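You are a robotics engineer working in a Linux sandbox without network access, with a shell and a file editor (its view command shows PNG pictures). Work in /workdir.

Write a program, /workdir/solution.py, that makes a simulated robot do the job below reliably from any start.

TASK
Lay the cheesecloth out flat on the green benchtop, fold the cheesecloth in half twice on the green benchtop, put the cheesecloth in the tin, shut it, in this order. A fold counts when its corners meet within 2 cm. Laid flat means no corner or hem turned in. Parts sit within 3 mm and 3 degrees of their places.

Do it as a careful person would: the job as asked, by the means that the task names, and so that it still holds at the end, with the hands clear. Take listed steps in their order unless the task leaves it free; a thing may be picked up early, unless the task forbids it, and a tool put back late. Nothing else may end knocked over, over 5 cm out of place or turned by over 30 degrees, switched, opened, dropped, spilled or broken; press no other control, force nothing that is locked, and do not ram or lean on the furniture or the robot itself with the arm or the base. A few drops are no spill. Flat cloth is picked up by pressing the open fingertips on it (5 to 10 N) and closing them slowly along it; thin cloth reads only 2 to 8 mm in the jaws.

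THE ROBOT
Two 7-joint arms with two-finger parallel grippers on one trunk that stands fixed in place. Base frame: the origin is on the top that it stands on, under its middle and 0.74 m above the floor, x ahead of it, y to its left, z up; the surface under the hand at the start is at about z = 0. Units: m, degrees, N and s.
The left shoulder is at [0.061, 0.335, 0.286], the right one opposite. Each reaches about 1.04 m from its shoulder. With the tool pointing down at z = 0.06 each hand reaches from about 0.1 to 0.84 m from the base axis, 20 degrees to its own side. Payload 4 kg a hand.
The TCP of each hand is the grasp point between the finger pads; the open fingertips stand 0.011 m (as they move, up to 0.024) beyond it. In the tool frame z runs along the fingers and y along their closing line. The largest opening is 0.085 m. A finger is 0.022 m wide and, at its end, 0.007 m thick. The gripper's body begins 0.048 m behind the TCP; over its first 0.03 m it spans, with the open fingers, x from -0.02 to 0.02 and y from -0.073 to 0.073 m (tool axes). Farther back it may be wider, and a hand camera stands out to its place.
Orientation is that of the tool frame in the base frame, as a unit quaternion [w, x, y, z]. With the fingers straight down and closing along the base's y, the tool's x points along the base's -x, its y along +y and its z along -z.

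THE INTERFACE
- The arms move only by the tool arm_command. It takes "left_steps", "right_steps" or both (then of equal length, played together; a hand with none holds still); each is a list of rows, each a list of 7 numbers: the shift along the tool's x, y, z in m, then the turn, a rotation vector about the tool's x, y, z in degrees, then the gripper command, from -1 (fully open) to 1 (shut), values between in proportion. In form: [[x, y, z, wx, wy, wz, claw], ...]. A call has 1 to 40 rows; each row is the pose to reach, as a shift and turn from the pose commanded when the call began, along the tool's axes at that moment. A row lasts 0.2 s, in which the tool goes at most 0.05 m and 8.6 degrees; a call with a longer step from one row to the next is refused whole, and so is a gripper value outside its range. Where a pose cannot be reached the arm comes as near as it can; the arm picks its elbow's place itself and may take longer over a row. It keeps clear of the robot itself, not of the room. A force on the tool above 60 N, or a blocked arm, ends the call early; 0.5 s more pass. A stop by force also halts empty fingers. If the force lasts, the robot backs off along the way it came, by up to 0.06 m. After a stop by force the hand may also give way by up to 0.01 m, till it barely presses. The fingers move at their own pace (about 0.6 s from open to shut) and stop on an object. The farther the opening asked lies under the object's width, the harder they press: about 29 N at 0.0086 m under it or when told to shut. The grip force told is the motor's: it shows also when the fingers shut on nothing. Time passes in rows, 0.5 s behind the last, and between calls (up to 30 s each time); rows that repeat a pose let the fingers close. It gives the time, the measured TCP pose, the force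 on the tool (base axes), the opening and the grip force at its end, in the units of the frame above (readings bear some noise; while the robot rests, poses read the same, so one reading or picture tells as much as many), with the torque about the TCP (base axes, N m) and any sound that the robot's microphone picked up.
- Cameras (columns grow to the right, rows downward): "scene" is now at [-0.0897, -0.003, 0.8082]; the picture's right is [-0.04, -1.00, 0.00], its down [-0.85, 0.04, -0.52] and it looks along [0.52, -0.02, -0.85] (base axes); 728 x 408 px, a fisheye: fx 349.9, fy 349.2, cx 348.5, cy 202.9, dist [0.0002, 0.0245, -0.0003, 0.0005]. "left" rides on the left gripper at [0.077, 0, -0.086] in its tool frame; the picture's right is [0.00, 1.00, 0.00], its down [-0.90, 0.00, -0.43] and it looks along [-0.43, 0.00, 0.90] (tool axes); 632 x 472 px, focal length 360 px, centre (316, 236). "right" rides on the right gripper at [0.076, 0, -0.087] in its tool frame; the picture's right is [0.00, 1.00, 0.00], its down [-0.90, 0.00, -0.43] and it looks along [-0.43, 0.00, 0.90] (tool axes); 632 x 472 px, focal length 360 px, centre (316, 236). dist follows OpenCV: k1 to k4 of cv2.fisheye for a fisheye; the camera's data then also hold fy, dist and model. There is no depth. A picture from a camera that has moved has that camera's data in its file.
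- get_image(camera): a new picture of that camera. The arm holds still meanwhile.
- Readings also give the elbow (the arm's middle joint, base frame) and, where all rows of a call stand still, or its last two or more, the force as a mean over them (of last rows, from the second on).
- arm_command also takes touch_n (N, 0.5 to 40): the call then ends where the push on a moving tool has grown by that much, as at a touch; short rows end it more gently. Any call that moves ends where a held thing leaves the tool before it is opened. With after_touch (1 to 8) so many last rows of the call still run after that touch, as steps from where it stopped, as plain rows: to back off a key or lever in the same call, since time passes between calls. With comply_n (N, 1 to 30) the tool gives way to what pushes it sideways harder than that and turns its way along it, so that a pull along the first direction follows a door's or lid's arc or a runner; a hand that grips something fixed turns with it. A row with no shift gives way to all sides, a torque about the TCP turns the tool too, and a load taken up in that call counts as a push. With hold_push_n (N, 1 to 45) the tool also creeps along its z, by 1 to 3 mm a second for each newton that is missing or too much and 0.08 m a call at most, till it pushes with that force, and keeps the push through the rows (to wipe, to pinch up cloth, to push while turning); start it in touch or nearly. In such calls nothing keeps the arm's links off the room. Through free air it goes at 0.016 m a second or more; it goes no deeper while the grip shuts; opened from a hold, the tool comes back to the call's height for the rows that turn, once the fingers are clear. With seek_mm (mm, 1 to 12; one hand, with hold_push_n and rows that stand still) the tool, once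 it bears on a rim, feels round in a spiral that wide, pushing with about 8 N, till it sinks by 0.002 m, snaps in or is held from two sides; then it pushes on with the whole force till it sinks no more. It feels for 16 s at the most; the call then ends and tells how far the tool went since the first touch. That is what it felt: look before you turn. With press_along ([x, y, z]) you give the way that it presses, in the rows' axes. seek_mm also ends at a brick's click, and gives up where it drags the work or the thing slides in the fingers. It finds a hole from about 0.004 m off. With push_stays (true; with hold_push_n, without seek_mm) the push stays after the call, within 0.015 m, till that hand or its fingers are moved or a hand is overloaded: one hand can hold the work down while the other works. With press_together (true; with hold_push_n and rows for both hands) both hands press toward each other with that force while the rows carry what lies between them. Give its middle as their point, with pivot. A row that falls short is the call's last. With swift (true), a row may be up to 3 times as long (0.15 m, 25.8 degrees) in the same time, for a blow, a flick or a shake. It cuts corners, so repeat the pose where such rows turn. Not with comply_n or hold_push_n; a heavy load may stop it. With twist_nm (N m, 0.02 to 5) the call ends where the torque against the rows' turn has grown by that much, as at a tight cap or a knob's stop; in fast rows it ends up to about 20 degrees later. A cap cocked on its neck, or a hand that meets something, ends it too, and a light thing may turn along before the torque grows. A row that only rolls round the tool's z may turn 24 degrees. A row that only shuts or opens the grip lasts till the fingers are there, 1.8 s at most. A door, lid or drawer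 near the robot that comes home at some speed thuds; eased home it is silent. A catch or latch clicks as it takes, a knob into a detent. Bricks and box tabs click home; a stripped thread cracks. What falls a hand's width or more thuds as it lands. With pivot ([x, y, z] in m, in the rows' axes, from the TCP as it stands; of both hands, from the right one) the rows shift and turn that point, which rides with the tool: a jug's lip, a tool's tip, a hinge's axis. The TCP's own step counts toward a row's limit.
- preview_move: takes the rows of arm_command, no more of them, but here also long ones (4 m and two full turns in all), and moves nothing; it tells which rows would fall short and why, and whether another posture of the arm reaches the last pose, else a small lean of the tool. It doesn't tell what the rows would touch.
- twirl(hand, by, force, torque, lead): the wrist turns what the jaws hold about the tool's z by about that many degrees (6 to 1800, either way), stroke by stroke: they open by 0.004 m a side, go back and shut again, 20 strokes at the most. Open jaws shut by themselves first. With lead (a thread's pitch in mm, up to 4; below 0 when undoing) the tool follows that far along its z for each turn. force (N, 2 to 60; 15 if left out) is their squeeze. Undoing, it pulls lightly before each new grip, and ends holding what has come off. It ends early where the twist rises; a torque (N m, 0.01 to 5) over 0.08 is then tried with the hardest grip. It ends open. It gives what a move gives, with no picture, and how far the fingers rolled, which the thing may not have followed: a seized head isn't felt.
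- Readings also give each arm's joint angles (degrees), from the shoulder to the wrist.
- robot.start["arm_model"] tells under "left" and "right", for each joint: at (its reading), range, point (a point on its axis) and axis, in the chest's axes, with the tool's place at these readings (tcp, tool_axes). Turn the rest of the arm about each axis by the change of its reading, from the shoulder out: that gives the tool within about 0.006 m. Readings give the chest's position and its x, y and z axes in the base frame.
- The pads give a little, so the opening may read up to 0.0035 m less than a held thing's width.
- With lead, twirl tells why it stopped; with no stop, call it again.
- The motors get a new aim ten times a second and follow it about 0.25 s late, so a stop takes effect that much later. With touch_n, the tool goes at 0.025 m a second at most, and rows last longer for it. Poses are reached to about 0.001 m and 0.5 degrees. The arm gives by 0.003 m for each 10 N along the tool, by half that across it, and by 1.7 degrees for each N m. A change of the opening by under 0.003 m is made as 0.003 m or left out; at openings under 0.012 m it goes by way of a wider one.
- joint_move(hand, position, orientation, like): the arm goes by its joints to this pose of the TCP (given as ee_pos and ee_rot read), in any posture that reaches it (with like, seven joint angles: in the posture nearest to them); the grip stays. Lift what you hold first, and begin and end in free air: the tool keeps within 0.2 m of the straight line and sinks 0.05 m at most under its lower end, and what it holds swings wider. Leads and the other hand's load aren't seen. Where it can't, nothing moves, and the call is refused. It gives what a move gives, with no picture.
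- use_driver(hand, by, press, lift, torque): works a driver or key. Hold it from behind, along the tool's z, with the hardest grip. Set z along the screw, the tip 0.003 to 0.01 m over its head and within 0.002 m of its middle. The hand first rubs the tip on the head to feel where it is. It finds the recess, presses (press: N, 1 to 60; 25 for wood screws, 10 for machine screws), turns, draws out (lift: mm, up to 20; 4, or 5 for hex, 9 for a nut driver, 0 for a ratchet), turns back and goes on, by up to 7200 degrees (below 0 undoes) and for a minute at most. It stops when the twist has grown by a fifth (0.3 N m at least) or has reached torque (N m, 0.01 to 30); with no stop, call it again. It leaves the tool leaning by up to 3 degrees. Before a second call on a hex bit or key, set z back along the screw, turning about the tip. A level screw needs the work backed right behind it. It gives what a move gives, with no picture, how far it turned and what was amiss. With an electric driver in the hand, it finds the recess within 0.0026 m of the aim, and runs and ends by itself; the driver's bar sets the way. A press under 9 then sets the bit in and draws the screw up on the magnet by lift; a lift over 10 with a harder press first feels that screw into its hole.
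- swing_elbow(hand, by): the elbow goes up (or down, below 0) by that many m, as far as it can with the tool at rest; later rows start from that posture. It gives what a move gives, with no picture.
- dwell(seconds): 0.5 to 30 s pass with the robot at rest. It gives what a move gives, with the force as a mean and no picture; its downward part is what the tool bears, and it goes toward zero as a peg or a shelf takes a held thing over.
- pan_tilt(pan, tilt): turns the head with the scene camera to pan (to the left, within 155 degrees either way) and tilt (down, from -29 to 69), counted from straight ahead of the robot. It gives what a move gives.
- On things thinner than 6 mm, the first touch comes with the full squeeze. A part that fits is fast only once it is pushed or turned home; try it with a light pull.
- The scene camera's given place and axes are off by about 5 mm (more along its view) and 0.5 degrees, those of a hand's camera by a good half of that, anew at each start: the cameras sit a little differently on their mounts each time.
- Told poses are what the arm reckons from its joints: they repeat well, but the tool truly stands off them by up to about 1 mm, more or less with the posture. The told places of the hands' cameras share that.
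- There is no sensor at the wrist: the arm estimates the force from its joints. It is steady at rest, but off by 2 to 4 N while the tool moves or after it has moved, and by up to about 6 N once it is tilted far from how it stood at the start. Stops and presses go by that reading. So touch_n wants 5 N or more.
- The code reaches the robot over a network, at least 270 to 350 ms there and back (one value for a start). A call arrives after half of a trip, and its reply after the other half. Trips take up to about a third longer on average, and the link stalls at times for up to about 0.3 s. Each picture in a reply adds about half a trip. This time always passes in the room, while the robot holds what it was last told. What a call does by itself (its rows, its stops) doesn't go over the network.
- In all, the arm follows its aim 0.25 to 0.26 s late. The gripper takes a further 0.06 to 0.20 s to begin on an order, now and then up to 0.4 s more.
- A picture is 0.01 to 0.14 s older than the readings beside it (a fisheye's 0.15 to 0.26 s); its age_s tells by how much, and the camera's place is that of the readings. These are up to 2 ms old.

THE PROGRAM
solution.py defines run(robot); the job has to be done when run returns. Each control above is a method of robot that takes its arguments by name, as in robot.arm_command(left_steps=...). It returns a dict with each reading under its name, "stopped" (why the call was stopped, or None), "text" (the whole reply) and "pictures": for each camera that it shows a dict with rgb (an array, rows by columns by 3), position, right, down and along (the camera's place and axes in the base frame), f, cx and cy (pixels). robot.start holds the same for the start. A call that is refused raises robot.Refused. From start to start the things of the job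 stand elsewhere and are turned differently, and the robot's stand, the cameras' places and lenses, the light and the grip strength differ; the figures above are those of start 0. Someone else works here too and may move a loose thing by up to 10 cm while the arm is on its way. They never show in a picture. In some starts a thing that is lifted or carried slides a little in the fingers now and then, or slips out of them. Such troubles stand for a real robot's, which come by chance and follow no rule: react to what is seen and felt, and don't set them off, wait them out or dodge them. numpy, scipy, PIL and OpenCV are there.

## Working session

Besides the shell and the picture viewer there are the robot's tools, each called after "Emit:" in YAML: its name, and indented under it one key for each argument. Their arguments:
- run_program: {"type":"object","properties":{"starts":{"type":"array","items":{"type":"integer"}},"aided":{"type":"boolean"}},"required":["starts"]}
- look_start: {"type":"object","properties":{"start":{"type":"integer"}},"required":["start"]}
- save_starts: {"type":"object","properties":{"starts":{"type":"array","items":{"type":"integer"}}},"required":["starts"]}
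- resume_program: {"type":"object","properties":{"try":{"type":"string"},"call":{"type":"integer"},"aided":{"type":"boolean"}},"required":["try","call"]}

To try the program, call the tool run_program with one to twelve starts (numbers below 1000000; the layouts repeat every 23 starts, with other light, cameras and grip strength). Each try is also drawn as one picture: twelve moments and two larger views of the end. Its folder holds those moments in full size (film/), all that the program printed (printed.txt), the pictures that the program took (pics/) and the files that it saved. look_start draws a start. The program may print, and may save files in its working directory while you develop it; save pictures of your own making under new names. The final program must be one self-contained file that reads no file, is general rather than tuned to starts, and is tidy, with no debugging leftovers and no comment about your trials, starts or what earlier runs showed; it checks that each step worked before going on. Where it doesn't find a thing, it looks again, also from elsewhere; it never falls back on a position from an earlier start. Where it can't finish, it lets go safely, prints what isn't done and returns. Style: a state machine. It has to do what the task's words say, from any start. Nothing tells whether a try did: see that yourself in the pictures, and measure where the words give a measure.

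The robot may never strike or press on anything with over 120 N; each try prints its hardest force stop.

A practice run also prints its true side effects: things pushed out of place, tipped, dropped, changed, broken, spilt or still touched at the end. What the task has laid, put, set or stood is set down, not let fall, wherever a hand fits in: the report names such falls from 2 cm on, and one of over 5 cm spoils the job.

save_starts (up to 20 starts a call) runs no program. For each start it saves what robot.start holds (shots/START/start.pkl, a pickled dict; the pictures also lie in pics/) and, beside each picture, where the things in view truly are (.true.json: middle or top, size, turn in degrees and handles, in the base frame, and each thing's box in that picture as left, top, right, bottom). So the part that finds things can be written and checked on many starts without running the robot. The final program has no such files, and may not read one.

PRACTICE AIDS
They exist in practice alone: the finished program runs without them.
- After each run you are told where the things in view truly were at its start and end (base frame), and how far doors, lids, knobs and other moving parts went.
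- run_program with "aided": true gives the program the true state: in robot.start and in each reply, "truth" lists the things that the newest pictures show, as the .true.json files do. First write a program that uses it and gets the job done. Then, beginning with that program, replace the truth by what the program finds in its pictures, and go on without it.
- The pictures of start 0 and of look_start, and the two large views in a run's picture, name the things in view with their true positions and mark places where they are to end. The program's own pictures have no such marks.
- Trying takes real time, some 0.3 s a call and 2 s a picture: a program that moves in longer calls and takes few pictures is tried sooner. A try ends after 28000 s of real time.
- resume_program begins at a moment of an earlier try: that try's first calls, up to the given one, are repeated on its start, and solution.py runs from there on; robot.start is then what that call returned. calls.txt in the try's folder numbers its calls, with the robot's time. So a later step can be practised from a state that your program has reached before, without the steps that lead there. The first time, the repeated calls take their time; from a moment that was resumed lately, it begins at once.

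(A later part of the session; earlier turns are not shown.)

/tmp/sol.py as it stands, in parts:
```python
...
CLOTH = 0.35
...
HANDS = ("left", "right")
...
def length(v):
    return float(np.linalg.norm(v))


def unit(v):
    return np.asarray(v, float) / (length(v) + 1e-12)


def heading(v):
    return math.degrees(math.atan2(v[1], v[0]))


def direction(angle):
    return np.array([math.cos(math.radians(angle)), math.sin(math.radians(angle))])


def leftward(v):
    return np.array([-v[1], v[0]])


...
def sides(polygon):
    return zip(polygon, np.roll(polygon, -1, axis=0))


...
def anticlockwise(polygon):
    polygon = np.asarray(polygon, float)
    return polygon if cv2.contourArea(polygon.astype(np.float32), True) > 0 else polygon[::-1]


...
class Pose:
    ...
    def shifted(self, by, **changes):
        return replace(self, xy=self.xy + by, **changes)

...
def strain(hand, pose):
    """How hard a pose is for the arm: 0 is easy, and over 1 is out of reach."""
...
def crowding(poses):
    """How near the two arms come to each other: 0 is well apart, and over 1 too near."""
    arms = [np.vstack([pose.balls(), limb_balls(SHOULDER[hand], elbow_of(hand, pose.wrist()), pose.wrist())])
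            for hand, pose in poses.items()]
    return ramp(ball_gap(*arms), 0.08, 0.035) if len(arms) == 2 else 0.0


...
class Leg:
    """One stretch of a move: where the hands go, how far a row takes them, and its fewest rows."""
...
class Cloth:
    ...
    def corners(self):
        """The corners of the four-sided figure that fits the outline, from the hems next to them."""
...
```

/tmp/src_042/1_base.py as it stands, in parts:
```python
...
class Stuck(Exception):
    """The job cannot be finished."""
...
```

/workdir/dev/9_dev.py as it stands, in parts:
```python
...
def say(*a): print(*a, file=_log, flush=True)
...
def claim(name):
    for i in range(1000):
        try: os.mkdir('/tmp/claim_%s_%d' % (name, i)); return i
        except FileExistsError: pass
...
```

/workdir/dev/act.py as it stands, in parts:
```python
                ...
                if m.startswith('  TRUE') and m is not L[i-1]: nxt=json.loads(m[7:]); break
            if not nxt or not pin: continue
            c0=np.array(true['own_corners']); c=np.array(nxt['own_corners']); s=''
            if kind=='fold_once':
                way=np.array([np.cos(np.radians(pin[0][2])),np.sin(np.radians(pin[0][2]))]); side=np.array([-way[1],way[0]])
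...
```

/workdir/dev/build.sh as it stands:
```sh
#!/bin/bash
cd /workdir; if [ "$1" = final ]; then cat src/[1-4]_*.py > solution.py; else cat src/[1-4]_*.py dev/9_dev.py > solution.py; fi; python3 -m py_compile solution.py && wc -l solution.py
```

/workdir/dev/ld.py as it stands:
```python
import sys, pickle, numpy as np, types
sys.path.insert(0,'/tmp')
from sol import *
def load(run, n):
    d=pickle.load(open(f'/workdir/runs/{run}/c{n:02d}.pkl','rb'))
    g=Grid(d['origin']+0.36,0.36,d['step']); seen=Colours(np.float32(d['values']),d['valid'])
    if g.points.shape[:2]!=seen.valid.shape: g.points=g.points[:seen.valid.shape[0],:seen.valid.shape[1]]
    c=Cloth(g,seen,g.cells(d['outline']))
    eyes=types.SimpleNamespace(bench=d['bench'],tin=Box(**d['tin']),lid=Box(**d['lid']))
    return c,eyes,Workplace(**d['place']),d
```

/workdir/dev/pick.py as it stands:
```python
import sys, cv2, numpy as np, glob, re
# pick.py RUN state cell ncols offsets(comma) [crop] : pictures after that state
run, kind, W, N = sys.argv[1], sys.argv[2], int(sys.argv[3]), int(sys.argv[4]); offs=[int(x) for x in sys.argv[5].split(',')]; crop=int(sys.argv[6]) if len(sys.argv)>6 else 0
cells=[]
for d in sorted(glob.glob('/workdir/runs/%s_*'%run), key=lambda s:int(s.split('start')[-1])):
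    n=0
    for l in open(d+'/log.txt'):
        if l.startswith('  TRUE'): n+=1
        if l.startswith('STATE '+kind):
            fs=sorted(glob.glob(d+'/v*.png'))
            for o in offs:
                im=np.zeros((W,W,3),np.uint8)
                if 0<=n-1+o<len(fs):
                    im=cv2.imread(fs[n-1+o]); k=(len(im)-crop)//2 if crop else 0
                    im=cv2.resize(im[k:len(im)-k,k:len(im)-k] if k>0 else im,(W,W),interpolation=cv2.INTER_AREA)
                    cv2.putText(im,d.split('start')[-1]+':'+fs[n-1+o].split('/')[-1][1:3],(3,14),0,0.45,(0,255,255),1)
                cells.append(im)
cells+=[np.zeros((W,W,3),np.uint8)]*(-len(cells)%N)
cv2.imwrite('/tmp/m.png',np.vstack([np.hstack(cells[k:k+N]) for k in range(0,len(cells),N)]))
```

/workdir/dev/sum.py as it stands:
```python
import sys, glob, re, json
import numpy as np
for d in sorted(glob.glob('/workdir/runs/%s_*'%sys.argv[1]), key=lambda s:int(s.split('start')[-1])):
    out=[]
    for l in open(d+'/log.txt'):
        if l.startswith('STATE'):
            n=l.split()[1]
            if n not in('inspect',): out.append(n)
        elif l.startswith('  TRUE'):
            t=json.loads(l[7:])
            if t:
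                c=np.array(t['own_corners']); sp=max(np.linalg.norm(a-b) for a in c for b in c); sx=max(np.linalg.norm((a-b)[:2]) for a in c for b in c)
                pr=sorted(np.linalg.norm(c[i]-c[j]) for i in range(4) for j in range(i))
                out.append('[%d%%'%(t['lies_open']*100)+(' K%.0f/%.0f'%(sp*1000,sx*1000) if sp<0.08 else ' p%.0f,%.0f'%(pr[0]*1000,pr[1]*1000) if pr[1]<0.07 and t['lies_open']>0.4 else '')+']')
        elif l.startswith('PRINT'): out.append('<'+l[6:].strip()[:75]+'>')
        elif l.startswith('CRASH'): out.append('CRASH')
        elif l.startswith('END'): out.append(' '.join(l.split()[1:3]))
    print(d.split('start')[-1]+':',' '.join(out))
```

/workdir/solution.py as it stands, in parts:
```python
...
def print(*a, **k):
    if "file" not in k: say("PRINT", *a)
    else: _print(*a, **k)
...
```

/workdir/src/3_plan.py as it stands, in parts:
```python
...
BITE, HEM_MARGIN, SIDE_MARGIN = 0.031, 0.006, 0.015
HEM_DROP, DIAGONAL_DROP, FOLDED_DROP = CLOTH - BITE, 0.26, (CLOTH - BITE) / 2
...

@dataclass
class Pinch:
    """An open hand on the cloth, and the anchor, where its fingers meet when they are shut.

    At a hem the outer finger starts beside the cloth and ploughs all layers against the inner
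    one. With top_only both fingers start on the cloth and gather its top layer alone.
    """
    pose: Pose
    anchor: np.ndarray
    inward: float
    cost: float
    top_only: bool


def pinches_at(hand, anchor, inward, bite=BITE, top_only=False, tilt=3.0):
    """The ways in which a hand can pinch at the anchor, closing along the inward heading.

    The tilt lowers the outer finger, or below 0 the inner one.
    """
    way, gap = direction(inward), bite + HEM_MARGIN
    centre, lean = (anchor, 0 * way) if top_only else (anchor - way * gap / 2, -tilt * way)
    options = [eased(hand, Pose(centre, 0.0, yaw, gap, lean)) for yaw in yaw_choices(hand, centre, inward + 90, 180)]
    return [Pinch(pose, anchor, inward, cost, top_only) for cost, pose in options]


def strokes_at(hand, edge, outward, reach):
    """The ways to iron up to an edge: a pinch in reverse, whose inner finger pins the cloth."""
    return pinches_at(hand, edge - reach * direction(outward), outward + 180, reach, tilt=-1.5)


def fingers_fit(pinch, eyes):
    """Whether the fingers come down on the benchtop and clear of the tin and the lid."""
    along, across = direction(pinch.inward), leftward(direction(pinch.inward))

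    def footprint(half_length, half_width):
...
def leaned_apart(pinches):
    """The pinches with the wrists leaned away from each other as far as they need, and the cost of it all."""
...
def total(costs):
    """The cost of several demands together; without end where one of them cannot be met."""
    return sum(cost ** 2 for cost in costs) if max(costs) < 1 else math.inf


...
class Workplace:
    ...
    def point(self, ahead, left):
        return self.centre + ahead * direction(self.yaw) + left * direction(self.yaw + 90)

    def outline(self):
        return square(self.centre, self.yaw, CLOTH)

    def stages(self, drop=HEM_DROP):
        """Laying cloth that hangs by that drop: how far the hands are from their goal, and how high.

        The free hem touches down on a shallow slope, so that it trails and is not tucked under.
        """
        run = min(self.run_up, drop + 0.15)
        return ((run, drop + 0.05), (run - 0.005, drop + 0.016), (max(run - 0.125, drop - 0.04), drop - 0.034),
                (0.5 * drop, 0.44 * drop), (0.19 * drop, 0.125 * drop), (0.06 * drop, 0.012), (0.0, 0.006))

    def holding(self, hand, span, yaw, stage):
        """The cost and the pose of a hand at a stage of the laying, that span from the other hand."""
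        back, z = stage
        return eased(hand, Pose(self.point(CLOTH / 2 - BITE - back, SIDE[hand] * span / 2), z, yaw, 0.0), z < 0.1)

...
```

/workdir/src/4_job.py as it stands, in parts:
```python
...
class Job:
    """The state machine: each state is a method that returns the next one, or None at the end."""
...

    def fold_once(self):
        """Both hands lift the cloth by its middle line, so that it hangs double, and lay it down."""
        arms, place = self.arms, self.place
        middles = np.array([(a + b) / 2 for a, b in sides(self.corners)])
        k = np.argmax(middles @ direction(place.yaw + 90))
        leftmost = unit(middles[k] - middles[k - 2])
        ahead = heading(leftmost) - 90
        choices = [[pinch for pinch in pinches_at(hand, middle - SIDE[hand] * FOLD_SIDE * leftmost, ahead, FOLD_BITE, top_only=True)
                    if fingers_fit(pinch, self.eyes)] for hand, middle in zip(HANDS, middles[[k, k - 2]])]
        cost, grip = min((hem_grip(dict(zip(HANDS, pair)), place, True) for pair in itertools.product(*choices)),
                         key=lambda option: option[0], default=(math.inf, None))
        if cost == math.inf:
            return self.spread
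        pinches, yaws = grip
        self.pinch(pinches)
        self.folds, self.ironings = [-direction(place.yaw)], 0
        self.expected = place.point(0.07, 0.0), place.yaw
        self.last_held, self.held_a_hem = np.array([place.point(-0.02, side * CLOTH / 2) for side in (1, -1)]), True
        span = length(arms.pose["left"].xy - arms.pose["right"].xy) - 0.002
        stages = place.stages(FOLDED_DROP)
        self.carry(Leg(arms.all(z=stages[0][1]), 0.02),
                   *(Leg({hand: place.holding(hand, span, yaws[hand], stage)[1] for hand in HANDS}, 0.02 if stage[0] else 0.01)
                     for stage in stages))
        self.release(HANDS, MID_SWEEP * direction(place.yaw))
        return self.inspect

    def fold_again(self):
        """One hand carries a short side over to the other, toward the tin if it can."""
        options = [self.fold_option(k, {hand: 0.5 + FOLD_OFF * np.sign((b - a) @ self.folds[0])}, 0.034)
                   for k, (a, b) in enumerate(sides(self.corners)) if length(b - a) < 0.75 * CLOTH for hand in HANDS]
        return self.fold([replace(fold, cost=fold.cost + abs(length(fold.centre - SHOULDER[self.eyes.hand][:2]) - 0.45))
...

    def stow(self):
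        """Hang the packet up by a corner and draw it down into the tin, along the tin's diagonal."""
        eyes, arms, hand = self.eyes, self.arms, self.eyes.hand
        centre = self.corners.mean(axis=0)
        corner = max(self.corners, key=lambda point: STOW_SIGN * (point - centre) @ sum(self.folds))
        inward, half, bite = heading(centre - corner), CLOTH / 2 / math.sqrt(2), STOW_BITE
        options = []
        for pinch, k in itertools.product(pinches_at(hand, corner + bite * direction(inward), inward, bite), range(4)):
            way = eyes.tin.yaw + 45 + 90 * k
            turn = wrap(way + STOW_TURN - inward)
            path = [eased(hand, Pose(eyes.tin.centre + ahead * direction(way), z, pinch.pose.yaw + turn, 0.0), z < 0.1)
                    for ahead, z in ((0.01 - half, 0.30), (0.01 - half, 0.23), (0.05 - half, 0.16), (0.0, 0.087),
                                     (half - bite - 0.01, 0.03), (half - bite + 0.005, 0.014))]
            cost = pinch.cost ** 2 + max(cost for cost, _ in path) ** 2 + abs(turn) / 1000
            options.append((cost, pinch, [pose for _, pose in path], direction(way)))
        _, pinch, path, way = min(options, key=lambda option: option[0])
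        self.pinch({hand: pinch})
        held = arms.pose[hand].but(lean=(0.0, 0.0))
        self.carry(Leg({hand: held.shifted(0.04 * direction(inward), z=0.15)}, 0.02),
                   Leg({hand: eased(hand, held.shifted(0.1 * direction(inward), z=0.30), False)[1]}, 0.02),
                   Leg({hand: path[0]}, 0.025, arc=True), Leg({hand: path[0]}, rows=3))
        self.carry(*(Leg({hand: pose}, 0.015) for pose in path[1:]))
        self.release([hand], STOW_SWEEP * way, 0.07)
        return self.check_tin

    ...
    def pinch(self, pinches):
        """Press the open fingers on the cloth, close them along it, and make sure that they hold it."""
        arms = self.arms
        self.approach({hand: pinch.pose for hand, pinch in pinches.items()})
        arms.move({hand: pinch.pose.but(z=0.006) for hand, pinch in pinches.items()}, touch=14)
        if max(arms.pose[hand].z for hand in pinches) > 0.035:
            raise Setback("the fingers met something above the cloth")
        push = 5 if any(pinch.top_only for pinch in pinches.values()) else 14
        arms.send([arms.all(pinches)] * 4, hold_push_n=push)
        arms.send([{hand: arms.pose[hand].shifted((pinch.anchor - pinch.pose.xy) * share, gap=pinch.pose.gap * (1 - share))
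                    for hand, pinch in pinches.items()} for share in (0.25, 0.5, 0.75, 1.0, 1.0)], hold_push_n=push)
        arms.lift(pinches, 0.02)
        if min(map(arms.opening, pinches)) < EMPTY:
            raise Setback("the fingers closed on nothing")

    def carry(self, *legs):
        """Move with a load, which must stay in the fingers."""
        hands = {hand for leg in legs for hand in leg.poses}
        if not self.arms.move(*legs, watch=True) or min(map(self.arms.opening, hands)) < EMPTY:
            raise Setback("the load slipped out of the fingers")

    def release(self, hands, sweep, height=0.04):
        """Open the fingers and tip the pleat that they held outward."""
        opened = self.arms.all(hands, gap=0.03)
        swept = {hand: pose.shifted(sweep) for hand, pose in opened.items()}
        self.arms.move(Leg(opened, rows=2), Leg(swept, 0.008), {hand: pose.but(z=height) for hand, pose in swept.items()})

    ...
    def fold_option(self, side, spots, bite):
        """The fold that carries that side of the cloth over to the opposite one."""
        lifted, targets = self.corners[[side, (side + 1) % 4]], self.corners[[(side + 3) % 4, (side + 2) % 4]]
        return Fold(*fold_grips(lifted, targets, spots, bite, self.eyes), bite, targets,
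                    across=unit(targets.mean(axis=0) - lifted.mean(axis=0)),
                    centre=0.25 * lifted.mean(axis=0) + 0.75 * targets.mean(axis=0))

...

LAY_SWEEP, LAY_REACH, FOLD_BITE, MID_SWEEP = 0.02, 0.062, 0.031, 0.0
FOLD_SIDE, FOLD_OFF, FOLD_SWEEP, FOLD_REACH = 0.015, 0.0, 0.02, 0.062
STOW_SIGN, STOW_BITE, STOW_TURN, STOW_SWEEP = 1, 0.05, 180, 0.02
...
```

```bash
cd /workdir; python3 - <<'E'
p='src/3_plan.py'; s=open(p).read()
s=s.replace('''@dataclass
class Fold:''','''@dataclass
class Doubling:
    """A way to fold: the pinches on the middle line, the way ahead, and how far ahead the crease ends."""
    cost: float
    pinches: dict
    ahead: np.ndarray
    finish: float

    def path(self):
        """The poses in which the hands lift the cloth, take it back, and lay it down ahead."""
        stages = touchdown(FOLDED_DROP, FOLDED_DROP + 0.14)
        return [{hand: pinch.pose.shifted((self.finish - back) * self.ahead, z=z, gap=0.0) for hand, pinch in self.pinches.items()}
                for back, z in ((self.finish, stages[0][1]), *stages)]


def doublings(corners, side, eyes):
    """The ways to fold so that the half at this side of the cloth comes to lie underneath."""
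    middles = np.roll([(a + b) / 2 for a, b in sides(corners)], -side, axis=0)
    along = unit(middles[1] - middles[3])
    ahead, options = -leftward(along), []
    for hands in (HANDS, HANDS[::-1]):
        choices = [[pinch for pinch in pinches_at(hand, anchor, heading(ahead), FOLD_BITE, centred=True) if fingers_fit(pinch, eyes)]
                   for hand, anchor in zip(hands, (middles[1] - FOLD_SIDE * along, middles[3] + FOLD_SIDE * along))]
        for pair, finish in itertools.product(itertools.product(*choices), (0.09, 0.12, 0.15)):
            costs, pinches = leaned_apart(dict(zip(hands, pair)))
            option = Doubling(0.0, pinches, ahead, finish)
            for poses in (option.path()[1], option.path()[-1]):
                costs = costs + [crowding(poses)] + [strain(hand, pose) for hand, pose in poses.items()]
            options.append(replace(option, cost=total(costs) + finish))
    return options


@dataclass
class Fold:''')
old=s[s.index("        run = min(self.run_up"):s.index("    def holding(")]
s=s.replace(old,"        return touchdown(drop, min(self.run_up, drop + 0.15))\n\n")
s=s.replace('''@dataclass
class Workplace:''','''def touchdown(drop, run):
    return ((run, drop + 0.05), (run - 0.005, drop + 0.016), (max(run - 0.125, drop - 0.04), drop - 0.034),
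            (0.5 * drop, 0.44 * drop), (0.19 * drop, 0.125 * drop), (0.06 * drop, 0.012), (0.0, 0.006))


@dataclass
class Workplace:''')
s=s.replace("def pinches_at(hand, anchor, inward, bite=BITE, top_only=False, tilt=3.0):","def pinches_at(hand, anchor, inward, bite=BITE, top_only=False, tilt=3.0, centred=False):")
s=s.replace("(anchor, 0 * way) if top_only else","(anchor, 0 * way) if top_only or centred else")
open(p,'w').write(s)
p='src/4_job.py'; s=open(p).read()
old=s[s.index("    def fold_once(self):"):s.index("    def stow(self):")]
s=s.replace(old,'''    def fold_once(self):
        """Both hands lift the cloth by its middle line, so that it hangs double, and lay it down."""
        outward = [-leftward(unit(b - a)) for a, b in sides(self.corners)]
        if FOLD_KIND == "L":
            share = FOLD_SIDE / CLOTH
            k = int(np.argmax(outward @ direction(self.place.yaw)))
            return self.fold([self.fold_option(k, dict(zip(hands, (share, 1 - share))), L_BITE) for hands in (HANDS, HANDS[::-1])], 0.10, L_REST)
        return self.double_over(doublings(self.corners, int(np.argmin(outward @ direction(self.place.yaw))), self.eyes))

    def fold_again(self):
        """One hand carries a short side over to the other, toward the tin if it can."""
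        return self.double_over([option for k, (a, b) in enumerate(sides(self.corners)) if length(b - a) < 0.75 * CLOTH
                                 for option in doublings(self.corners, k, self.eyes)])

    def double_over(self, options):
        fold = min(options, key=lambda option: option.cost, default=None)
        if fold is None or fold.cost == math.inf:
            print("no way to fold")
            self.folds, self.done = [], 0
            return self.spread
        self.pinch(fold.pinches)
        self.folds.append(-fold.ahead)
        self.expected, self.ironings = (self.corners.mean(axis=0) + (fold.finish - 0.07) * fold.ahead, heading(fold.ahead)), 0
        self.last_held, self.held_a_hem = None, False
        *path, last = fold.path()
        self.carry(*(Leg(poses, 0.02) for poses in path), Leg(last, 0.01))
        self.release(HANDS, MID_SWEEP * fold.ahead)
        return self.inspect

''')
s=s.replace("        push = 5 if any(pinch.top_only for pinch in pinches.values()) else 14","        push = 5 if any(pinch.top_only for pinch in pinches.values()) else PUSH")
s=s.replace("for share in (0.25, 0.5, 0.75, 1.0, 1.0)], hold_push_n=push)","for share in (*np.linspace(0, 1, CLOSE_ROWS + 1)[1:], 1.0)], hold_push_n=push)")
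s=s.replace("LAY_SWEEP, LAY_REACH, FOLD_BITE, MID_SWEEP = 0.02, 0.062, 0.031, 0.0","LAY_SWEEP, LAY_REACH, FOLD_BITE, MID_SWEEP = 0.02, 0.062, 0.031, 0.0\nPUSH, CLOSE_ROWS, FOLD_KIND, L_BITE, L_REST = 14, 4, 'mid', 0.013, 0.012")
open(p,'w').write(s)
E
cat > /tmp/a.py <<'E'
import sys; sys.path.insert(0,'/workdir/dev')
from ld import *
import time, glob
for s in (0,1,2,3,5,7,8,10,13):
    run='042_start%d'%s if s<12 else '043_start%d'%s
    c,eyes,place,d=load(run,2); t=time.time()
    q=place.outline(); outward=[-leftward(unit(b - a)) for a, b in sides(q)]
    o=min(doublings(q,int(np.argmin(outward@direction(place.yaw))),eyes),key=lambda o:o.cost)
    print(s,place.centre.round(2),round(o.cost,2),o.finish,end=' | ')
    for fin in (o.finish,0.175):
        h=anticlockwise([place.point(-fin-0.012+a,b) for a,b in ((0,-.175),(0.175,-.175),(0.175,.175),(0,.175))])
        for k,(a,b) in enumerate(sides(h)):
            if length(b-a)<0.2:
                o2=min(doublings(h,k,eyes),key=lambda o:o.cost); print(round(o2.cost,2),o2.finish,[round(length(p.pose.lean)) for p in o2.pinches.values()],end=' ; ')
    print(round(time.time()-t,1))
E
dev/build.sh final >/dev/null; cp solution.py /tmp/sol.py; dev/build.sh; python3 /tmp/a.py
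```

```text
1804 solution.py
0 [ 0.42 -0.08] 0.09 0.09 | 0.49 0.09 [8, 8] ; inf 0.09 [8, 8] ; 0.68 0.09 [8, 8] ; 1.19 0.15 [8, 8] ; 1.3
1 [ 0.42 -0.06] 0.09 0.09 | 0.51 0.12 [8, 8] ; inf 0.09 [8, 8] ; 0.32 0.09 [8, 8] ; 0.6 0.15 [8, 8] ; 1.1
2 [ 0.33 -0.02] inf 0.09 | 0.21 0.09 [8, 8] ; 0.24 0.15 [8, 8] ; inf 0.09 [0, 0] ; inf 0.09 [20, 0] ; 1.2
3 [0.36 0.06] 0.1 0.09 | inf 0.09 [0, 0] ; inf 0.09 [0, 0] ; inf 0.09 [0, 0] ; inf 0.09 [10, 0] ; 0.6
5 [ 0.37 -0.06] 0.97 0.09 | 0.22 0.09 [8, 8] ; inf 0.09 [8, 8] ; 0.9 0.09 [8, 8] ; 0.98 0.15 [8, 8] ; 1.4
7 [ 0.34 -0.04] inf 0.09 | 0.15 0.09 [8, 8] ; 0.31 0.15 [8, 8] ; 1.04 0.09 [16, 4] ; 1.07 0.15 [4, 16] ; 1.4
8 [0.34 0.06] 0.09 0.09 | inf 0.09 [0, 0] ; inf 0.09 [0, 0] ; inf 0.09 [0, 0] ; inf 0.09 [10, 0] ; 1.0
10 [0.36 0.06] 0.1 0.09 | inf 0.09 [0, 0] ; inf 0.09 [0, 0] ; inf 0.09 [0, 0] ; inf 0.09 [10, 0] ; 1.0
13 [0.4 0.1] 0.25 0.09 | inf 0.09 [0, 0] ; 0.56 0.09 [8, 8] ; inf 0.09 [15, 0] ; inf 0.09 [8, 8] ; 2.4
```

```bash
cd /workdir; cat > dev/variant.py <<'E'
import random
_rng = random.Random()
def _vary(name, **choices):
    old = getattr(Job, name)
    def new(self, *a, **k):
        picked = {n: _rng.choice(c) for n, c in choices.items()}
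        keep = {n: globals()[n] for n in picked}
        globals().update(picked); say("  VARY", name, picked)
        try: return old(self, *a, **k)
        finally: globals().update(keep)
    new.__name__ = name; setattr(Job, name, new)
_k = claim("b44")
_vary("fold_once", FOLD_KIND=[["L", "mid"][_k % 2]], FOLD_BITE=[0.031, 0.044], CLOSE_ROWS=[4, 8], FOLD_REACH=[0])
_vary("fold_again", FOLD_BITE=[0.031, 0.044], CLOSE_ROWS=[4, 8], MID_SWEEP=[0, 0.02])
_vary("stow", STOW_TURN=[[0, 180][_k // 2 % 2]], STOW_SWEEP=[[0, 0.02][_k // 2 % 2]])
def bring_lid(self): raise Stuck("enough")
Job.bring_lid = bring_lid
_inspect = Job.inspect
def inspect(self):
    if time.time() - T0 > 800: raise Stuck("enough")
    return _inspect(self)
Job.inspect = inspect
E
python3 - <<'E'
p='/workdir/dev/act.py'; s=open(p).read()
s=s.replace("if not nxt or not pin: continue","if not nxt or not pin: continue\n            if msg and 'enough' not in msg: print(f\"{d.split('start')[-1]:>3}:{n+1:02d} {vary} {msg}\\n\"); continue")
open(p,'w').write(s)
E
cat > dev/s.sh <<'E'
#!/bin/bash
cd /workdir; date; python3 dev/sum.py $1 | sed 's/survey make_room//; s/<Stopped, as enough.*>//; s/spread/s/g; s/fold_once/F1/g; s/fold_again/F2/g; s/the fingers closed on nothing/empty/g; s/the load slipped out of the fingers/slip/g; s/<Done.*>/DONE/'; grep -h CRASH -A12 runs/$1_*/log.txt | head -30
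E
cat > dev/a.sh <<'E'
#!/bin/bash
cd /workdir; python3 dev/act.py $1 $2 | paste - - | awk '{$1=$1};1' | sed 's/blunt.*wavy/wavy/'
E
chmod +x dev/*.sh; dev/build.sh
```

```text
1804 solution.py
```

Emit:
run_program:
  starts: [0,1,4,6,9,11,12,16,17,18,20,21]
  aided: true

```text
start 0: the program ran to its end; ended at 408 s after 154 calls; force stops 0; side effects: none; picture: runs/044_start0/film.png
truly, at the start (base frame, m): cheesecloth middle [0.363, -0.005, 0.021], its own corners [[0.33, -0.099, 0.001], [0.294, 0.02, 0.001], [0.263, 0.051, 0.03], [0.48, -0.039, 0.001]], 25% lying open; green benchtop top [0.28, -0.05, 0.0], turned -90.0 degrees; cloth tin top [0.351, 0.32, 0.004], turned 64.0 degrees; tin middle [0.351, 0.32, 0.023], turned 64.0 degrees; blue tin lid middle [0.354, -0.369, 0.022], turned -25.0 degrees
truly, at the end (base frame, m): cheesecloth middle [0.418, -0.062, 0.002], its own corners [[0.58, -0.248, 0.008], [0.234, -0.225, 0.001], [0.256, 0.119, 0.011], [0.588, 0.089, 0.022]], 98% lying open; green benchtop top [0.28, -0.05, 0.0], turned -90.0 degrees; cloth tin top [0.351, 0.32, 0.004], turned 64.0 degrees; tin middle [0.351, 0.32, 0.023], turned 64.0 degrees; blue tin lid middle [0.362, -0.472, 0.022], turned 0.0 degrees

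start 1: the program ran to its end; ended at 403 s after 152 calls; force stops 0; side effects: none; picture: runs/044_start1/film.png
truly, at the start (base frame, m): cheesecloth middle [0.416, -0.023, 0.02], its own corners [[0.339, -0.086, 0.001], [0.355, 0.043, 0.001], [0.379, 0.076, 0.038], [0.511, -0.107, 0.001]], 27% lying open; green benchtop top [0.28, -0.05, 0.0], turned -90.0 degrees; cloth tin top [0.3, 0.342, 0.004], turned -75.0 degrees; tin middle [0.3, 0.342, 0.023], turned -75.0 degrees; blue tin lid middle [0.43, -0.336, 0.022], turned 11.0 degrees
truly, at the end (base frame, m): cheesecloth middle [0.452, -0.028, 0.002], its own corners [[0.595, -0.233, 0.001], [0.494, 0.095, 0.002], [0.326, 0.186, 0.001], [0.254, -0.164, 0.001]], 86% lying open; green benchtop top [0.28, -0.05, 0.0], turned -90.0 degrees; cloth tin top [0.3, 0.342, 0.004], turned -75.0 degrees; tin middle [0.3, 0.342, 0.023], turned -75.0 degrees; blue tin lid middle [0.432, -0.45, 0.022], turned 0.0 degrees

start 4: the program ran to its end; ended at 367 s after 130 calls; force stops 0; side effects: none; picture: runs/044_start4/film.png
truly, at the start (base frame, m): cheesecloth middle [0.474, -0.049, 0.021], its own corners [[0.415, -0.137, 0.001], [0.412, -0.01, 0.001], [0.412, 0.079, 0.007], [0.553, -0.136, 0.002]], 29% lying open; green benchtop top [0.28, -0.05, 0.0], turned -90.0 degrees; cloth tin top [0.433, 0.358, 0.004], turned 179.0 degrees; tin middle [0.433, 0.358, 0.023], turned 179.0 degrees; blue tin lid middle [0.324, -0.34, 0.022], turned 112.0 degrees
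truly, at the end (base frame, m): cheesecloth middle [0.4, -0.021, 0.002], its own corners [[0.218, -0.192, 0.002], [0.24, 0.16, 0.001], [0.58, 0.149, 0.001], [0.572, -0.192, 0.001]], 96% lying open; green benchtop top [0.28, -0.05, 0.0], turned -90.0 degrees; cloth tin top [0.433, 0.358, 0.004], turned 179.0 degrees; tin middle [0.433, 0.358, 0.023], turned 179.0 degrees; blue tin lid middle [0.323, -0.414, 0.022], turned 90.0 degrees

start 6: the program ran to its end; ended at 433 s after 177 calls; force stops 0; side effects: none; picture: runs/044_start6/film.png
truly, at the start (base frame, m): cheesecloth middle [0.412, -0.067, 0.022], its own corners [[0.345, -0.144, 0.001], [0.352, -0.025, 0.001], [0.364, 0.033, 0.038], [0.54, -0.143, 0.002]], 29% lying open; green benchtop top [0.28, -0.05, 0.0], turned -90.0 degrees; cloth tin top [0.417, 0.288, 0.004], turned 81.0 degrees; tin middle [0.417, 0.288, 0.023], turned 81.0 degrees; blue tin lid middle [0.353, -0.403, 0.022], turned -30.0 degrees
truly, at the end (base frame, m): cheesecloth middle [0.403, -0.111, 0.001], its own corners [[0.233, -0.297, 0.001], [0.247, 0.033, 0.001], [0.568, 0.074, 0.01], [0.583, -0.275, 0.015]], 100% lying open; green benchtop top [0.28, -0.05, 0.0], turned -90.0 degrees; cloth tin top [0.417, 0.288, 0.004], turned 81.0 degrees; tin middle [0.417, 0.288, 0.023], turned 81.0 degrees; blue tin lid middle [0.338, -0.489, 0.022], turned 0.0 degrees

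start 9: the program ran to its end; ended at 362 s after 134 calls; force stops 0; side effects: none; picture: runs/044_start9/film.png
truly, at the start (base frame, m): cheesecloth middle [0.466, -0.089, 0.02], its own corners [[0.385, -0.145, 0.001], [0.417, -0.026, 0.001], [0.441, 0.015, 0.042], [0.51, -0.183, 0.001]], 24% lying open; green benchtop top [0.28, -0.05, 0.0], turned -90.0 degrees; cloth tin top [0.42, 0.331, 0.004], turned 64.0 degrees; tin middle [0.42, 0.331, 0.023], turned 64.0 degrees; blue tin lid middle [0.35, -0.44, 0.022], turned -51.0 degrees
truly, at the end (base frame, m): cheesecloth middle [0.402, -0.071, 0.002], its own corners [[0.568, -0.259, 0.001], [0.586, 0.09, 0.009], [0.238, 0.118, 0.006], [0.219, -0.231, 0.001]], 98% lying open; green benchtop top [0.28, -0.05, 0.0], turned -90.0 degrees; cloth tin top [0.42, 0.331, 0.004], turned 64.0 degrees; tin middle [0.42, 0.331, 0.023], turned 64.0 degrees; blue tin lid middle [0.339, -0.47, 0.022], turned -91.0 degrees

start 11: the program ran to its end; ended at 353 s after 129 calls; force stops 0; side effects: none; picture: runs/044_start11/film.png
truly, at the start (base frame, m): cheesecloth middle [0.429, 0.009, 0.021], its own corners [[0.347, -0.05, 0.001], [0.359, 0.076, 0.001], [0.39, 0.068, 0.042], [0.477, -0.09, 0.001]], 24% lying open; green benchtop top [0.28, -0.05, 0.0], turned -90.0 degrees; cloth tin top [0.39, 0.426, 0.004], turned 6.0 degrees; tin middle [0.39, 0.426, 0.023], turned 6.0 degrees; blue tin lid middle [0.314, -0.289, 0.022], turned -175.0 degrees
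truly, at the end (base frame, m): cheesecloth middle [0.431, 0.374, 0.021], its own corners [[0.312, 0.493, 0.021], [0.583, 0.324, 0.001], [0.587, 0.332, 0.001], [0.323, 0.503, 0.015]], 34% lying open; green benchtop top [0.28, -0.05, 0.0], turned -90.0 degrees; cloth tin top [0.39, 0.426, 0.004], turned 6.0 degrees; tin middle [0.39, 0.426, 0.023], turned 6.0 degrees; blue tin lid middle [0.258, -0.303, 0.022], turned -174.0 degrees

start 12: the program ran to its end; ended at 390 s after 143 calls; force stops 0; side effects: none; picture: runs/044_start12/film.png
truly, at the start (base frame, m): cheesecloth middle [0.428, -0.002, 0.019], its own corners [[0.353, -0.074, 0.001], [0.378, 0.052, 0.001], [0.392, 0.059, 0.016], [0.515, -0.099, 0.002]], 28% lying open; green benchtop top [0.28, -0.05, 0.0], turned -90.0 degrees; cloth tin top [0.293, 0.372, 0.004], turned -154.0 degrees; tin middle [0.293, 0.372, 0.023], turned -154.0 degrees; blue tin lid middle [0.354, -0.362, 0.022], turned -16.0 degrees
truly, at the end (base frame, m): cheesecloth middle [0.508, 0.026, 0.006], its own corners [[0.591, -0.208, 0.001], [0.506, 0.075, 0.001], [0.453, 0.207, 0.001], [0.3, -0.024, 0.008]], 63% lying open; green benchtop top [0.28, -0.05, 0.0], turned -90.0 degrees; cloth tin top [0.293, 0.372, 0.004], turned -154.0 degrees; tin middle [0.293, 0.372, 0.023], turned -154.0 degrees; blue tin lid middle [0.348, -0.425, 0.022], turned 1.0 degrees

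start 16: the program ran to its end; ended at 398 s after 139 calls; force stops 0; side effects: none; picture: runs/044_start16/film.png
truly, at the start (base frame, m): cheesecloth middle [0.419, -0.075, 0.018], its own corners [[0.356, -0.158, 0.001], [0.34, -0.028, 0.001], [0.341, -0.03, 0.013], [0.549, -0.152, 0.001]], 28% lying open; green benchtop top [0.28, -0.05, 0.0], turned -90.0 degrees; cloth tin top [0.439, 0.36, 0.004], turned -14.0 degrees; tin middle [0.439, 0.36, 0.023], turned -14.0 degrees; blue tin lid middle [0.453, -0.452, 0.022], turned -162.0 degrees
truly, at the end (base frame, m): cheesecloth middle [0.393, -0.038, 0.002], its own corners [[0.22, -0.214, 0.005], [0.566, -0.214, 0.008], [0.571, 0.136, 0.006], [0.226, 0.136, 0.012]], 99% lying open; green benchtop top [0.28, -0.05, 0.0], turned -90.0 degrees; cloth tin top [0.439, 0.36, 0.004], turned -14.0 degrees; tin middle [0.439, 0.36, 0.023], turned -14.0 degrees; blue tin lid middle [0.453, -0.452, 0.022], turned -162.0 degrees

start 17: the program ran to its end; ended at 296 s after 103 calls; force stops 0; side effects: none; picture: runs/044_start17/film.png
truly, at the start (base frame, m): cheesecloth middle [0.475, 0.004, 0.021], its own corners [[0.417, -0.078, 0.001], [0.409, 0.041, 0.001], [0.44, 0.112, 0.049], [0.567, -0.079, 0.001]], 28% lying open; green benchtop top [0.28, -0.05, 0.0], turned -90.0 degrees; cloth tin top [0.368, 0.315, 0.004], turned -106.0 degrees; tin middle [0.368, 0.315, 0.023], turned -106.0 degrees; blue tin lid middle [0.429, -0.434, 0.022], turned 63.0 degrees
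truly, at the end (base frame, m): cheesecloth middle [0.379, 0.298, 0.014], its own corners [[0.313, 0.394, 0.016], [0.315, 0.405, 0.023], [0.314, 0.408, 0.025], [0.279, 0.194, 0.031]], 30% lying open; green benchtop top [0.28, -0.05, 0.0], turned -90.0 degrees; cloth tin top [0.368, 0.315, 0.004], turned -106.0 degrees; tin middle [0.368, 0.315, 0.023], turned -106.0 degrees; blue tin lid middle [0.435, -0.463, 0.022], turned 90.0 degrees

start 18: the program ran to its end; ended at 400 s after 142 calls; force stops 1, the hardest at 60 N; side effects: none; picture: runs/044_start18/film.png
truly, at the start (base frame, m): cheesecloth middle [0.457, -0.108, 0.021], its own corners [[0.368, -0.15, 0.001], [0.429, -0.043, 0.001], [0.462, 0.004, 0.042], [0.472, -0.229, 0.001]], 25% lying open; green benchtop top [0.28, -0.05, 0.0], turned -90.0 degrees; cloth tin top [0.367, 0.335, 0.004], turned -84.0 degrees; tin middle [0.367, 0.335, 0.023], turned -84.0 degrees; blue tin lid middle [0.354, -0.337, 0.022], turned 121.0 degrees
truly, at the end (base frame, m): cheesecloth middle [0.413, -0.03, 0.002], its own corners [[0.235, -0.196, 0.009], [0.245, 0.152, 0.001], [0.597, 0.134, 0.001], [0.579, -0.212, 0.009]], 98% lying open; green benchtop top [0.28, -0.05, 0.0], turned -90.0 degrees; cloth tin top [0.367, 0.335, 0.004], turned -84.0 degrees; tin middle [0.367, 0.335, 0.023], turned -84.0 degrees; blue tin lid middle [0.344, -0.422, 0.022], turned 90.0 degrees

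start 20: the program ran to its end; ended at 343 s after 124 calls; force stops 0; side effects: none; picture: runs/044_start20/film.png
truly, at the start (base frame, m): cheesecloth middle [0.378, -0.06, 0.019], its own corners [[0.314, -0.133, 0.001], [0.323, -0.014, 0.001], [0.33, -0.003, 0.013], [0.453, -0.162, 0.001]], 26% lying open; green benchtop top [0.28, -0.05, 0.0], turned -90.0 degrees; cloth tin top [0.365, 0.315, 0.004], turned -86.0 degrees; tin middle [0.365, 0.315, 0.023], turned -86.0 degrees; blue tin lid middle [0.378, -0.471, 0.022], turned 28.0 degrees
truly, at the end (base frame, m): cheesecloth middle [0.513, -0.114, 0.004], its own corners [[0.39, -0.246, 0.007], [0.634, -0.18, -0.001], [0.62, 0.11, 0.017], [0.614, -0.208, 0.01]], 48% lying open; green benchtop top [0.28, -0.05, 0.0], turned -90.0 degrees; cloth tin top [0.365, 0.315, 0.004], turned -86.0 degrees; tin middle [0.365, 0.315, 0.023], turned -86.0 degrees; blue tin lid middle [0.378, -0.471, 0.022], turned 28.0 degrees

start 21: the program ran to its end; ended at 405 s after 150 calls; force stops 0; side effects: none; picture: runs/044_start21/film.png
truly, at the start (base frame, m): cheesecloth middle [0.369, -0.016, 0.017], its own corners [[0.299, -0.095, 0.001], [0.303, 0.026, 0.001], [0.276, 0.083, 0.001], [0.544, -0.051, 0.002]], 36% lying open; green benchtop top [0.28, -0.05, 0.0], turned -90.0 degrees; cloth tin top [0.373, 0.347, 0.004], turned 130.0 degrees; tin middle [0.373, 0.347, 0.023], turned 130.0 degrees; blue tin lid middle [0.362, -0.361, 0.022], turned 124.0 degrees
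truly, at the end (base frame, m): cheesecloth middle [0.431, -0.063, 0.002], its own corners [[0.608, -0.233, 0.008], [0.589, 0.115, 0.017], [0.252, 0.11, 0.008], [0.292, -0.201, 0.001]], 97% lying open; green benchtop top [0.28, -0.05, 0.0], turned -90.0 degrees; cloth tin top [0.373, 0.347, 0.004], turned 130.0 degrees; tin middle [0.373, 0.347, 0.023], turned 130.0 degrees; blue tin lid middle [0.362, -0.447, 0.022], turned 91.0 degrees
```

```bash
cd /workdir; dev/s.sh 044; dev/a.sh 044 fold_once; dev/a.sh 044 fold_again; dev/a.sh 044 stow; python3 dev/pick.py 044 fold_once 200 9 1,2,3 420
```

```text
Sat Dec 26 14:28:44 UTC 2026
0:  [25%] s [34%] s [91%] s [98%] iron [98%] F1 [51% p13,33] s [48% p27,31] s [99%] s  t=408.1 real=903
1:  [27%] s [84%] s [100%] F1 <F1: empty> [100%] F1 [52% p2,5] F2 [31%] unfold <unfold: empty> [31%] s [35%] s  t=403.3 real=819
4:  [28%] s [98%] F1 [51% p9,13] F2 [26% K35/34] iron [26% K35/34] iron [26% K35/34] unfold [42%] s [65%] s  t=366.6 real=835
6:  [28%] s [85%] s [99%] iron [99%] iron [99%] s [99%] iron [100%] iron [99%] s [100%] iron [100%] iron [100%] s  t=433.2 real=812
9:  [24%] s [84%] s [99%] F1 [51% p4,5] F2 [26% K45/45] unfold [31%] s [81%] s  t=361.8 real=815
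11:  <make_room: the knob is not between the fingers> survey make_room [24%] s [77%] s [98%] F1 [49% p8,10] F2 [26% K34/32] iron [26% K34/32] iron [26% K33/31] stow check_tin [34%] [34%] unfold s <Stopped, as the cloth is out of reach. Not done: lay the cloth flat, fold i> t=352.5 real=740
12:  [28%] s <s: slip> [32%] s [81%] s <s: slip> [38%] s [52%] s [28%] s  t=389.4 real=810
16:  [28%] s [53%] s [97%] F1 [50% p15,16] F2 [27% K30/24] unfold [30%] s [78%] s [83%] s  t=397.7 real=887
17:  [28%] s [83%] s [99%] F1 [51% p4,5] F2 [27% K21/21] stow check_tin [30%]  t=295.7 real=604
18:  [26%] s [78%] s [96%] iron [96%] F1 [52% p22,25] F2 [27% K44/42] unfold [28%] s [97%] F1 <F1: empty>  t=400.1 real=839
20:  [26%] s [78%] s [97%] F1 <F1: empty> [97%] F1 [50% p17,24] F2 [33%] unfold [28%] s  t=343.2 real=816
21:  [36%] s <s: slip> [33%] s [72%] s [98%] F1 [53% p18,55] s [49%] s [57%] s  t=404.5 real=894
0:06 mid 0.044 8 0 dir -178 | top-bot -5 -11 z 7/ 1 (z0 8/11) | top-bot -9 -20 z 26/ 1 (z0 25/ 5) sides 0.3512 0.176 0.3686 0.1774 wavy 0.0105 creases 2
1:04 L 0.031 8 0 fold_once: the fingers closed on nothing
1:05 L 0.031 4 0 dir -180 | top-bot 2 -4 z 3/ 1 (z0 11/ 1) | top-bot 1 -2 z 2/ 1 (z0 11/ 2) sides 0.3581 0.177 0.3616 0.18 wavy 0.0032 creases 0
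4:03 mid 0.044 8 0 dir 179 | top-bot -6 -12 z 1/ 1 (z0 1/ 1) | top-bot -4 -8 z 2/ 1 (z0 1/ 6) sides 0.1756 0.3622 0.179 0.3535 wavy 0.0036 creases 0
9:04 L 0.044 4 0 dir 180 | top-bot 5 -1 z 5/ 3 (z0 12/ 9) | top-bot 3 -3 z 2/ 1 (z0 14/ 6) sides 0.177 0.3625 0.1795 0.3562 wavy 0.0029 creases 0
11:04 mid 0.044 4 0 dir -180 | top-bot -3 -4 z 16/10 (z0 3/ 1) | top-bot -5 -7 z 8/ 3 (z0 6/ 1) sides 0.353 0.1786 0.359 0.172 wavy 0.0082 creases 0
16:04 mid 0.031 4 0 dir 180 | top-bot 1 5 z 17/ 2 (z0 13/ 4) | top-bot -3 9 z 13/ 1 (z0 11/ 2) sides 0.3561 0.1761 0.3662 0.1761 wavy 0.0041 creases 0
17:04 L 0.031 8 0 dir -180 | top-bot 2 -4 z 4/ 2 (z0 12/ 3) | top-bot -3 0 z 3/ 1 (z0 12/ 1) sides 0.1757 0.3631 0.1771 0.3577 wavy 0.0035 creases 138
18:05 L 0.031 4 0 dir -178 | top-bot -19 2 z 17/ 1 (z0 7/ 1) | top-bot -22 -0 z 8/ 8 (z0 12/ 9) sides 0.3528 0.1874 0.3622 0.1762 wavy 0.0045 creases 0
20:04 L 0.031 8 0 fold_once: the fingers closed on nothing
20:05 L 0.044 8 0 dir -179 | top-bot -22 3 z 14/ 5 (z0 8/ 5) | top-bot -13 -7 z 12/ 3 (z0 9/ 4) sides 0.1797 0.3625 0.1721 0.3489 wavy 0.0053 creases 158
21:05 mid 0.044 8 0 dir -176 | top-bot -4 -18 z 6/ 4 (z0 4/ 1) | top-bot -46 -27 z 20/ 7 (z0 20/ 1) sides 0.3551 0.1908 0.3818 0.1729 wavy 0.0265 creases 0
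1:06 0.044 4 0.02 K172 [[6,87,1],[-24,48,1],[-11,-51,1],[29,-84,2]] sides 0.1938 0.178 0.2103 0.2427 wavy 0.0299 creases 0
4:04 0.044 8 0.02 K35 [[-10,-3,3],[-9,-12,4],[1,6,1],[18,9,1]] sides 0.1802 0.1875 0.1796 0.1822 wavy 0.0104 creases 109
9:05 0.031 8 0.02 K45 [[7,-4,1],[-14,7,2],[-18,6,4],[25,-9,1]] sides 0.1862 0.175 0.1833 0.1984 wavy 0.0162 creases 0
11:05 0.044 4 0.02 K34 [[-14,-5,3],[3,19,1],[6,-3,1],[5,-13,12]] sides 0.1846 0.1903 0.1879 0.1739 wavy 0.0114 creases 0
16:05 0.044 8 0.02 K30 [[8,-4,2],[6,6,20],[-6,10,2],[-8,-12,1]] sides 0.1729 0.1932 0.1981 0.1881 wavy 0.0155 creases 23
17:05 0.044 8 0.02 K21 [[-1,-3,1],[-5,2,3],[-8,0,5],[13,2,1]] sides 0.1801 0.1825 0.1839 0.1862 wavy 0.0048 creases 67
18:06 0.031 8 0.02 K44 [[-1,-21,1],[-5,-9,1],[-5,20,15],[11,11,1]] sides 0.1843 0.191 0.1733 0.1944 wavy 0.0087 creases 385
20:06 0.044 4 0 K179 [[21,76,7],[-41,76,11],[-5,-61,7],[25,-90,2]] sides 0.1684 0.167 0.2771 0.3 wavy 0.0353 creases 98
11:08 0 0 K320 [[156,36,21],[-157,-25,1],[-155,-33,1],[155,22,15]] sides 0.238 0.123 0.2337 0.1442 wavy 0.0230 creases 3306
17:06 180 0.02 K217 [[-26,36,16],[-33,45,23],[-35,46,25],[94,-127,31]] sides 0.1615 0.2065 0.1705 0.2077 wavy 0.0169 creases 792
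```

View /tmp/m.png

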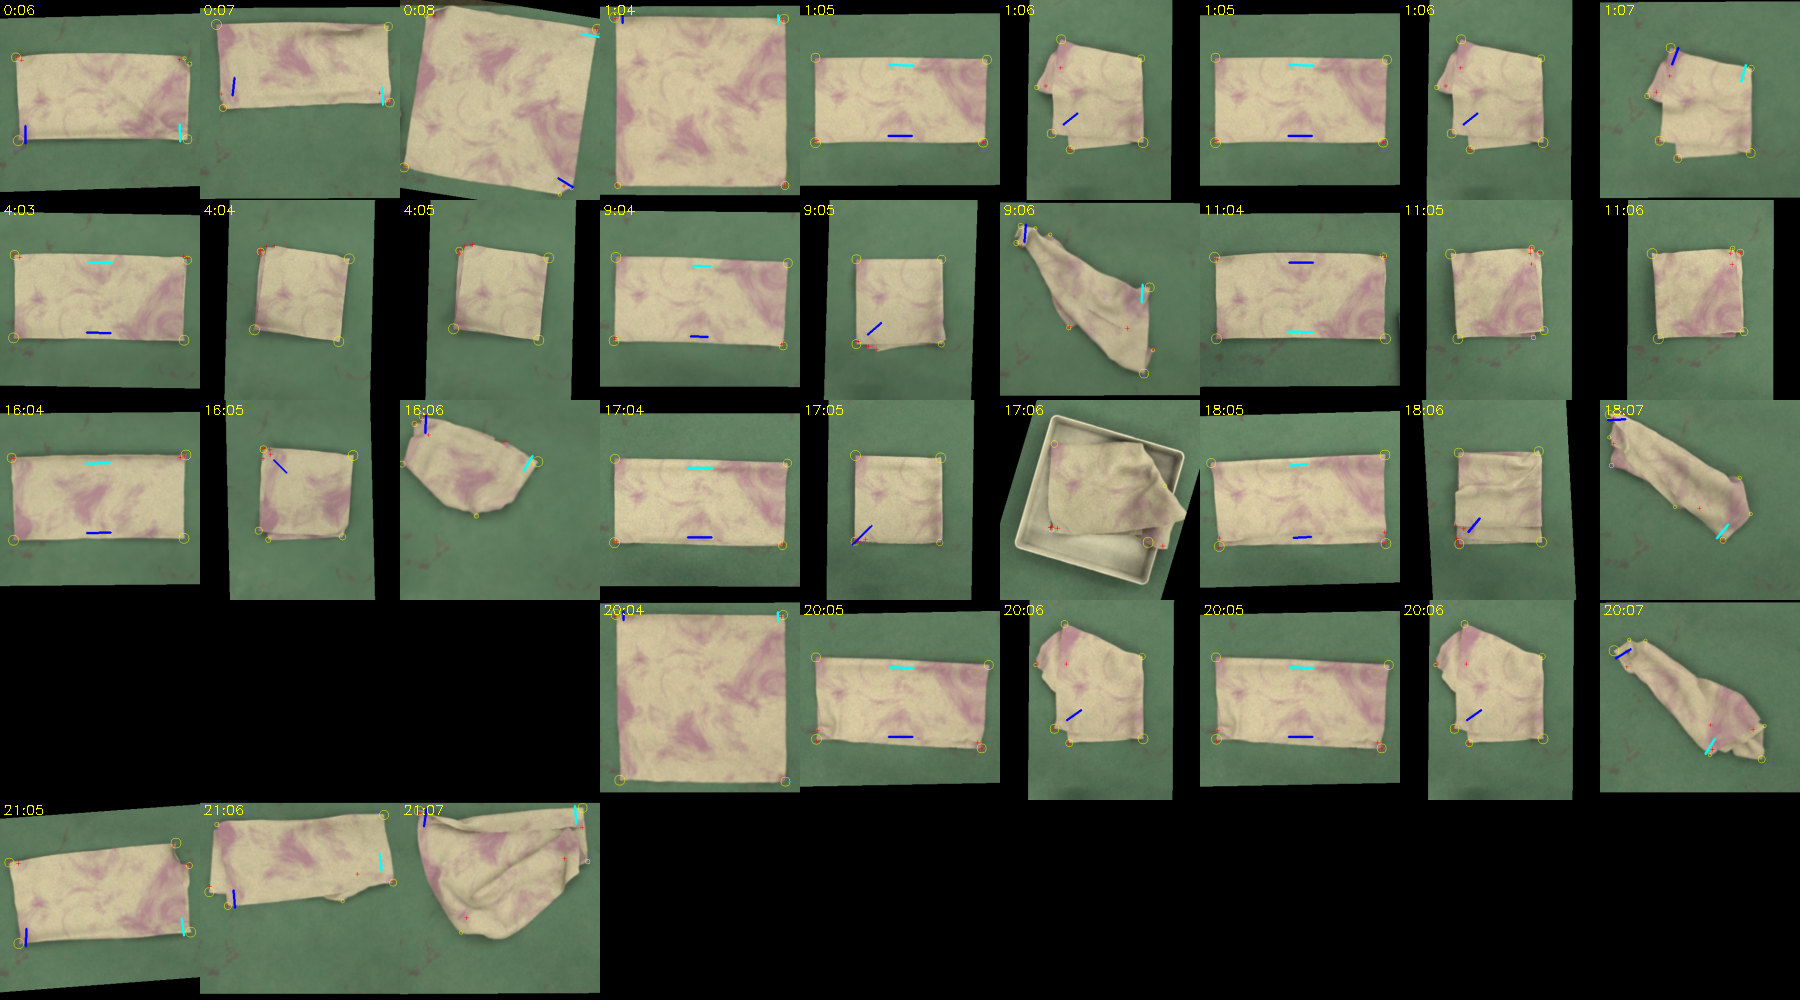

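```bash
cd /workdir; for s in 17 9 1; do grep -n -B4 "STATE fold_again" runs/044_start$s/log.txt | grep "#" | cut -c1-80; done; sed -n 70,80p runs/044_start17/calls.txt | cut -c1-150; grep -n "60 N\|above" runs/044_start18/log.txt | cut -c1-300; grep -B6 -m1 "above" runs/044_start18/log.txt | cut -c1-250
```

```text
106-    #80 get_image {'camera': 'left'}
100-    #75 get_image {'camera': 'left'}
123-    #91 get_image {'camera': 'left'}
70 190.8 s arm_command
71 192.5 s arm_command
72 195.3 s arm_command
73 197.1 s arm_command
74 203.1 s arm_command
75 206.3 s arm_command
76 209.7 s arm_command
77 218.4 s joint_move
78 221.2 s joint_move
79 222.4 s arm_command
80 222.8 s get_image
```

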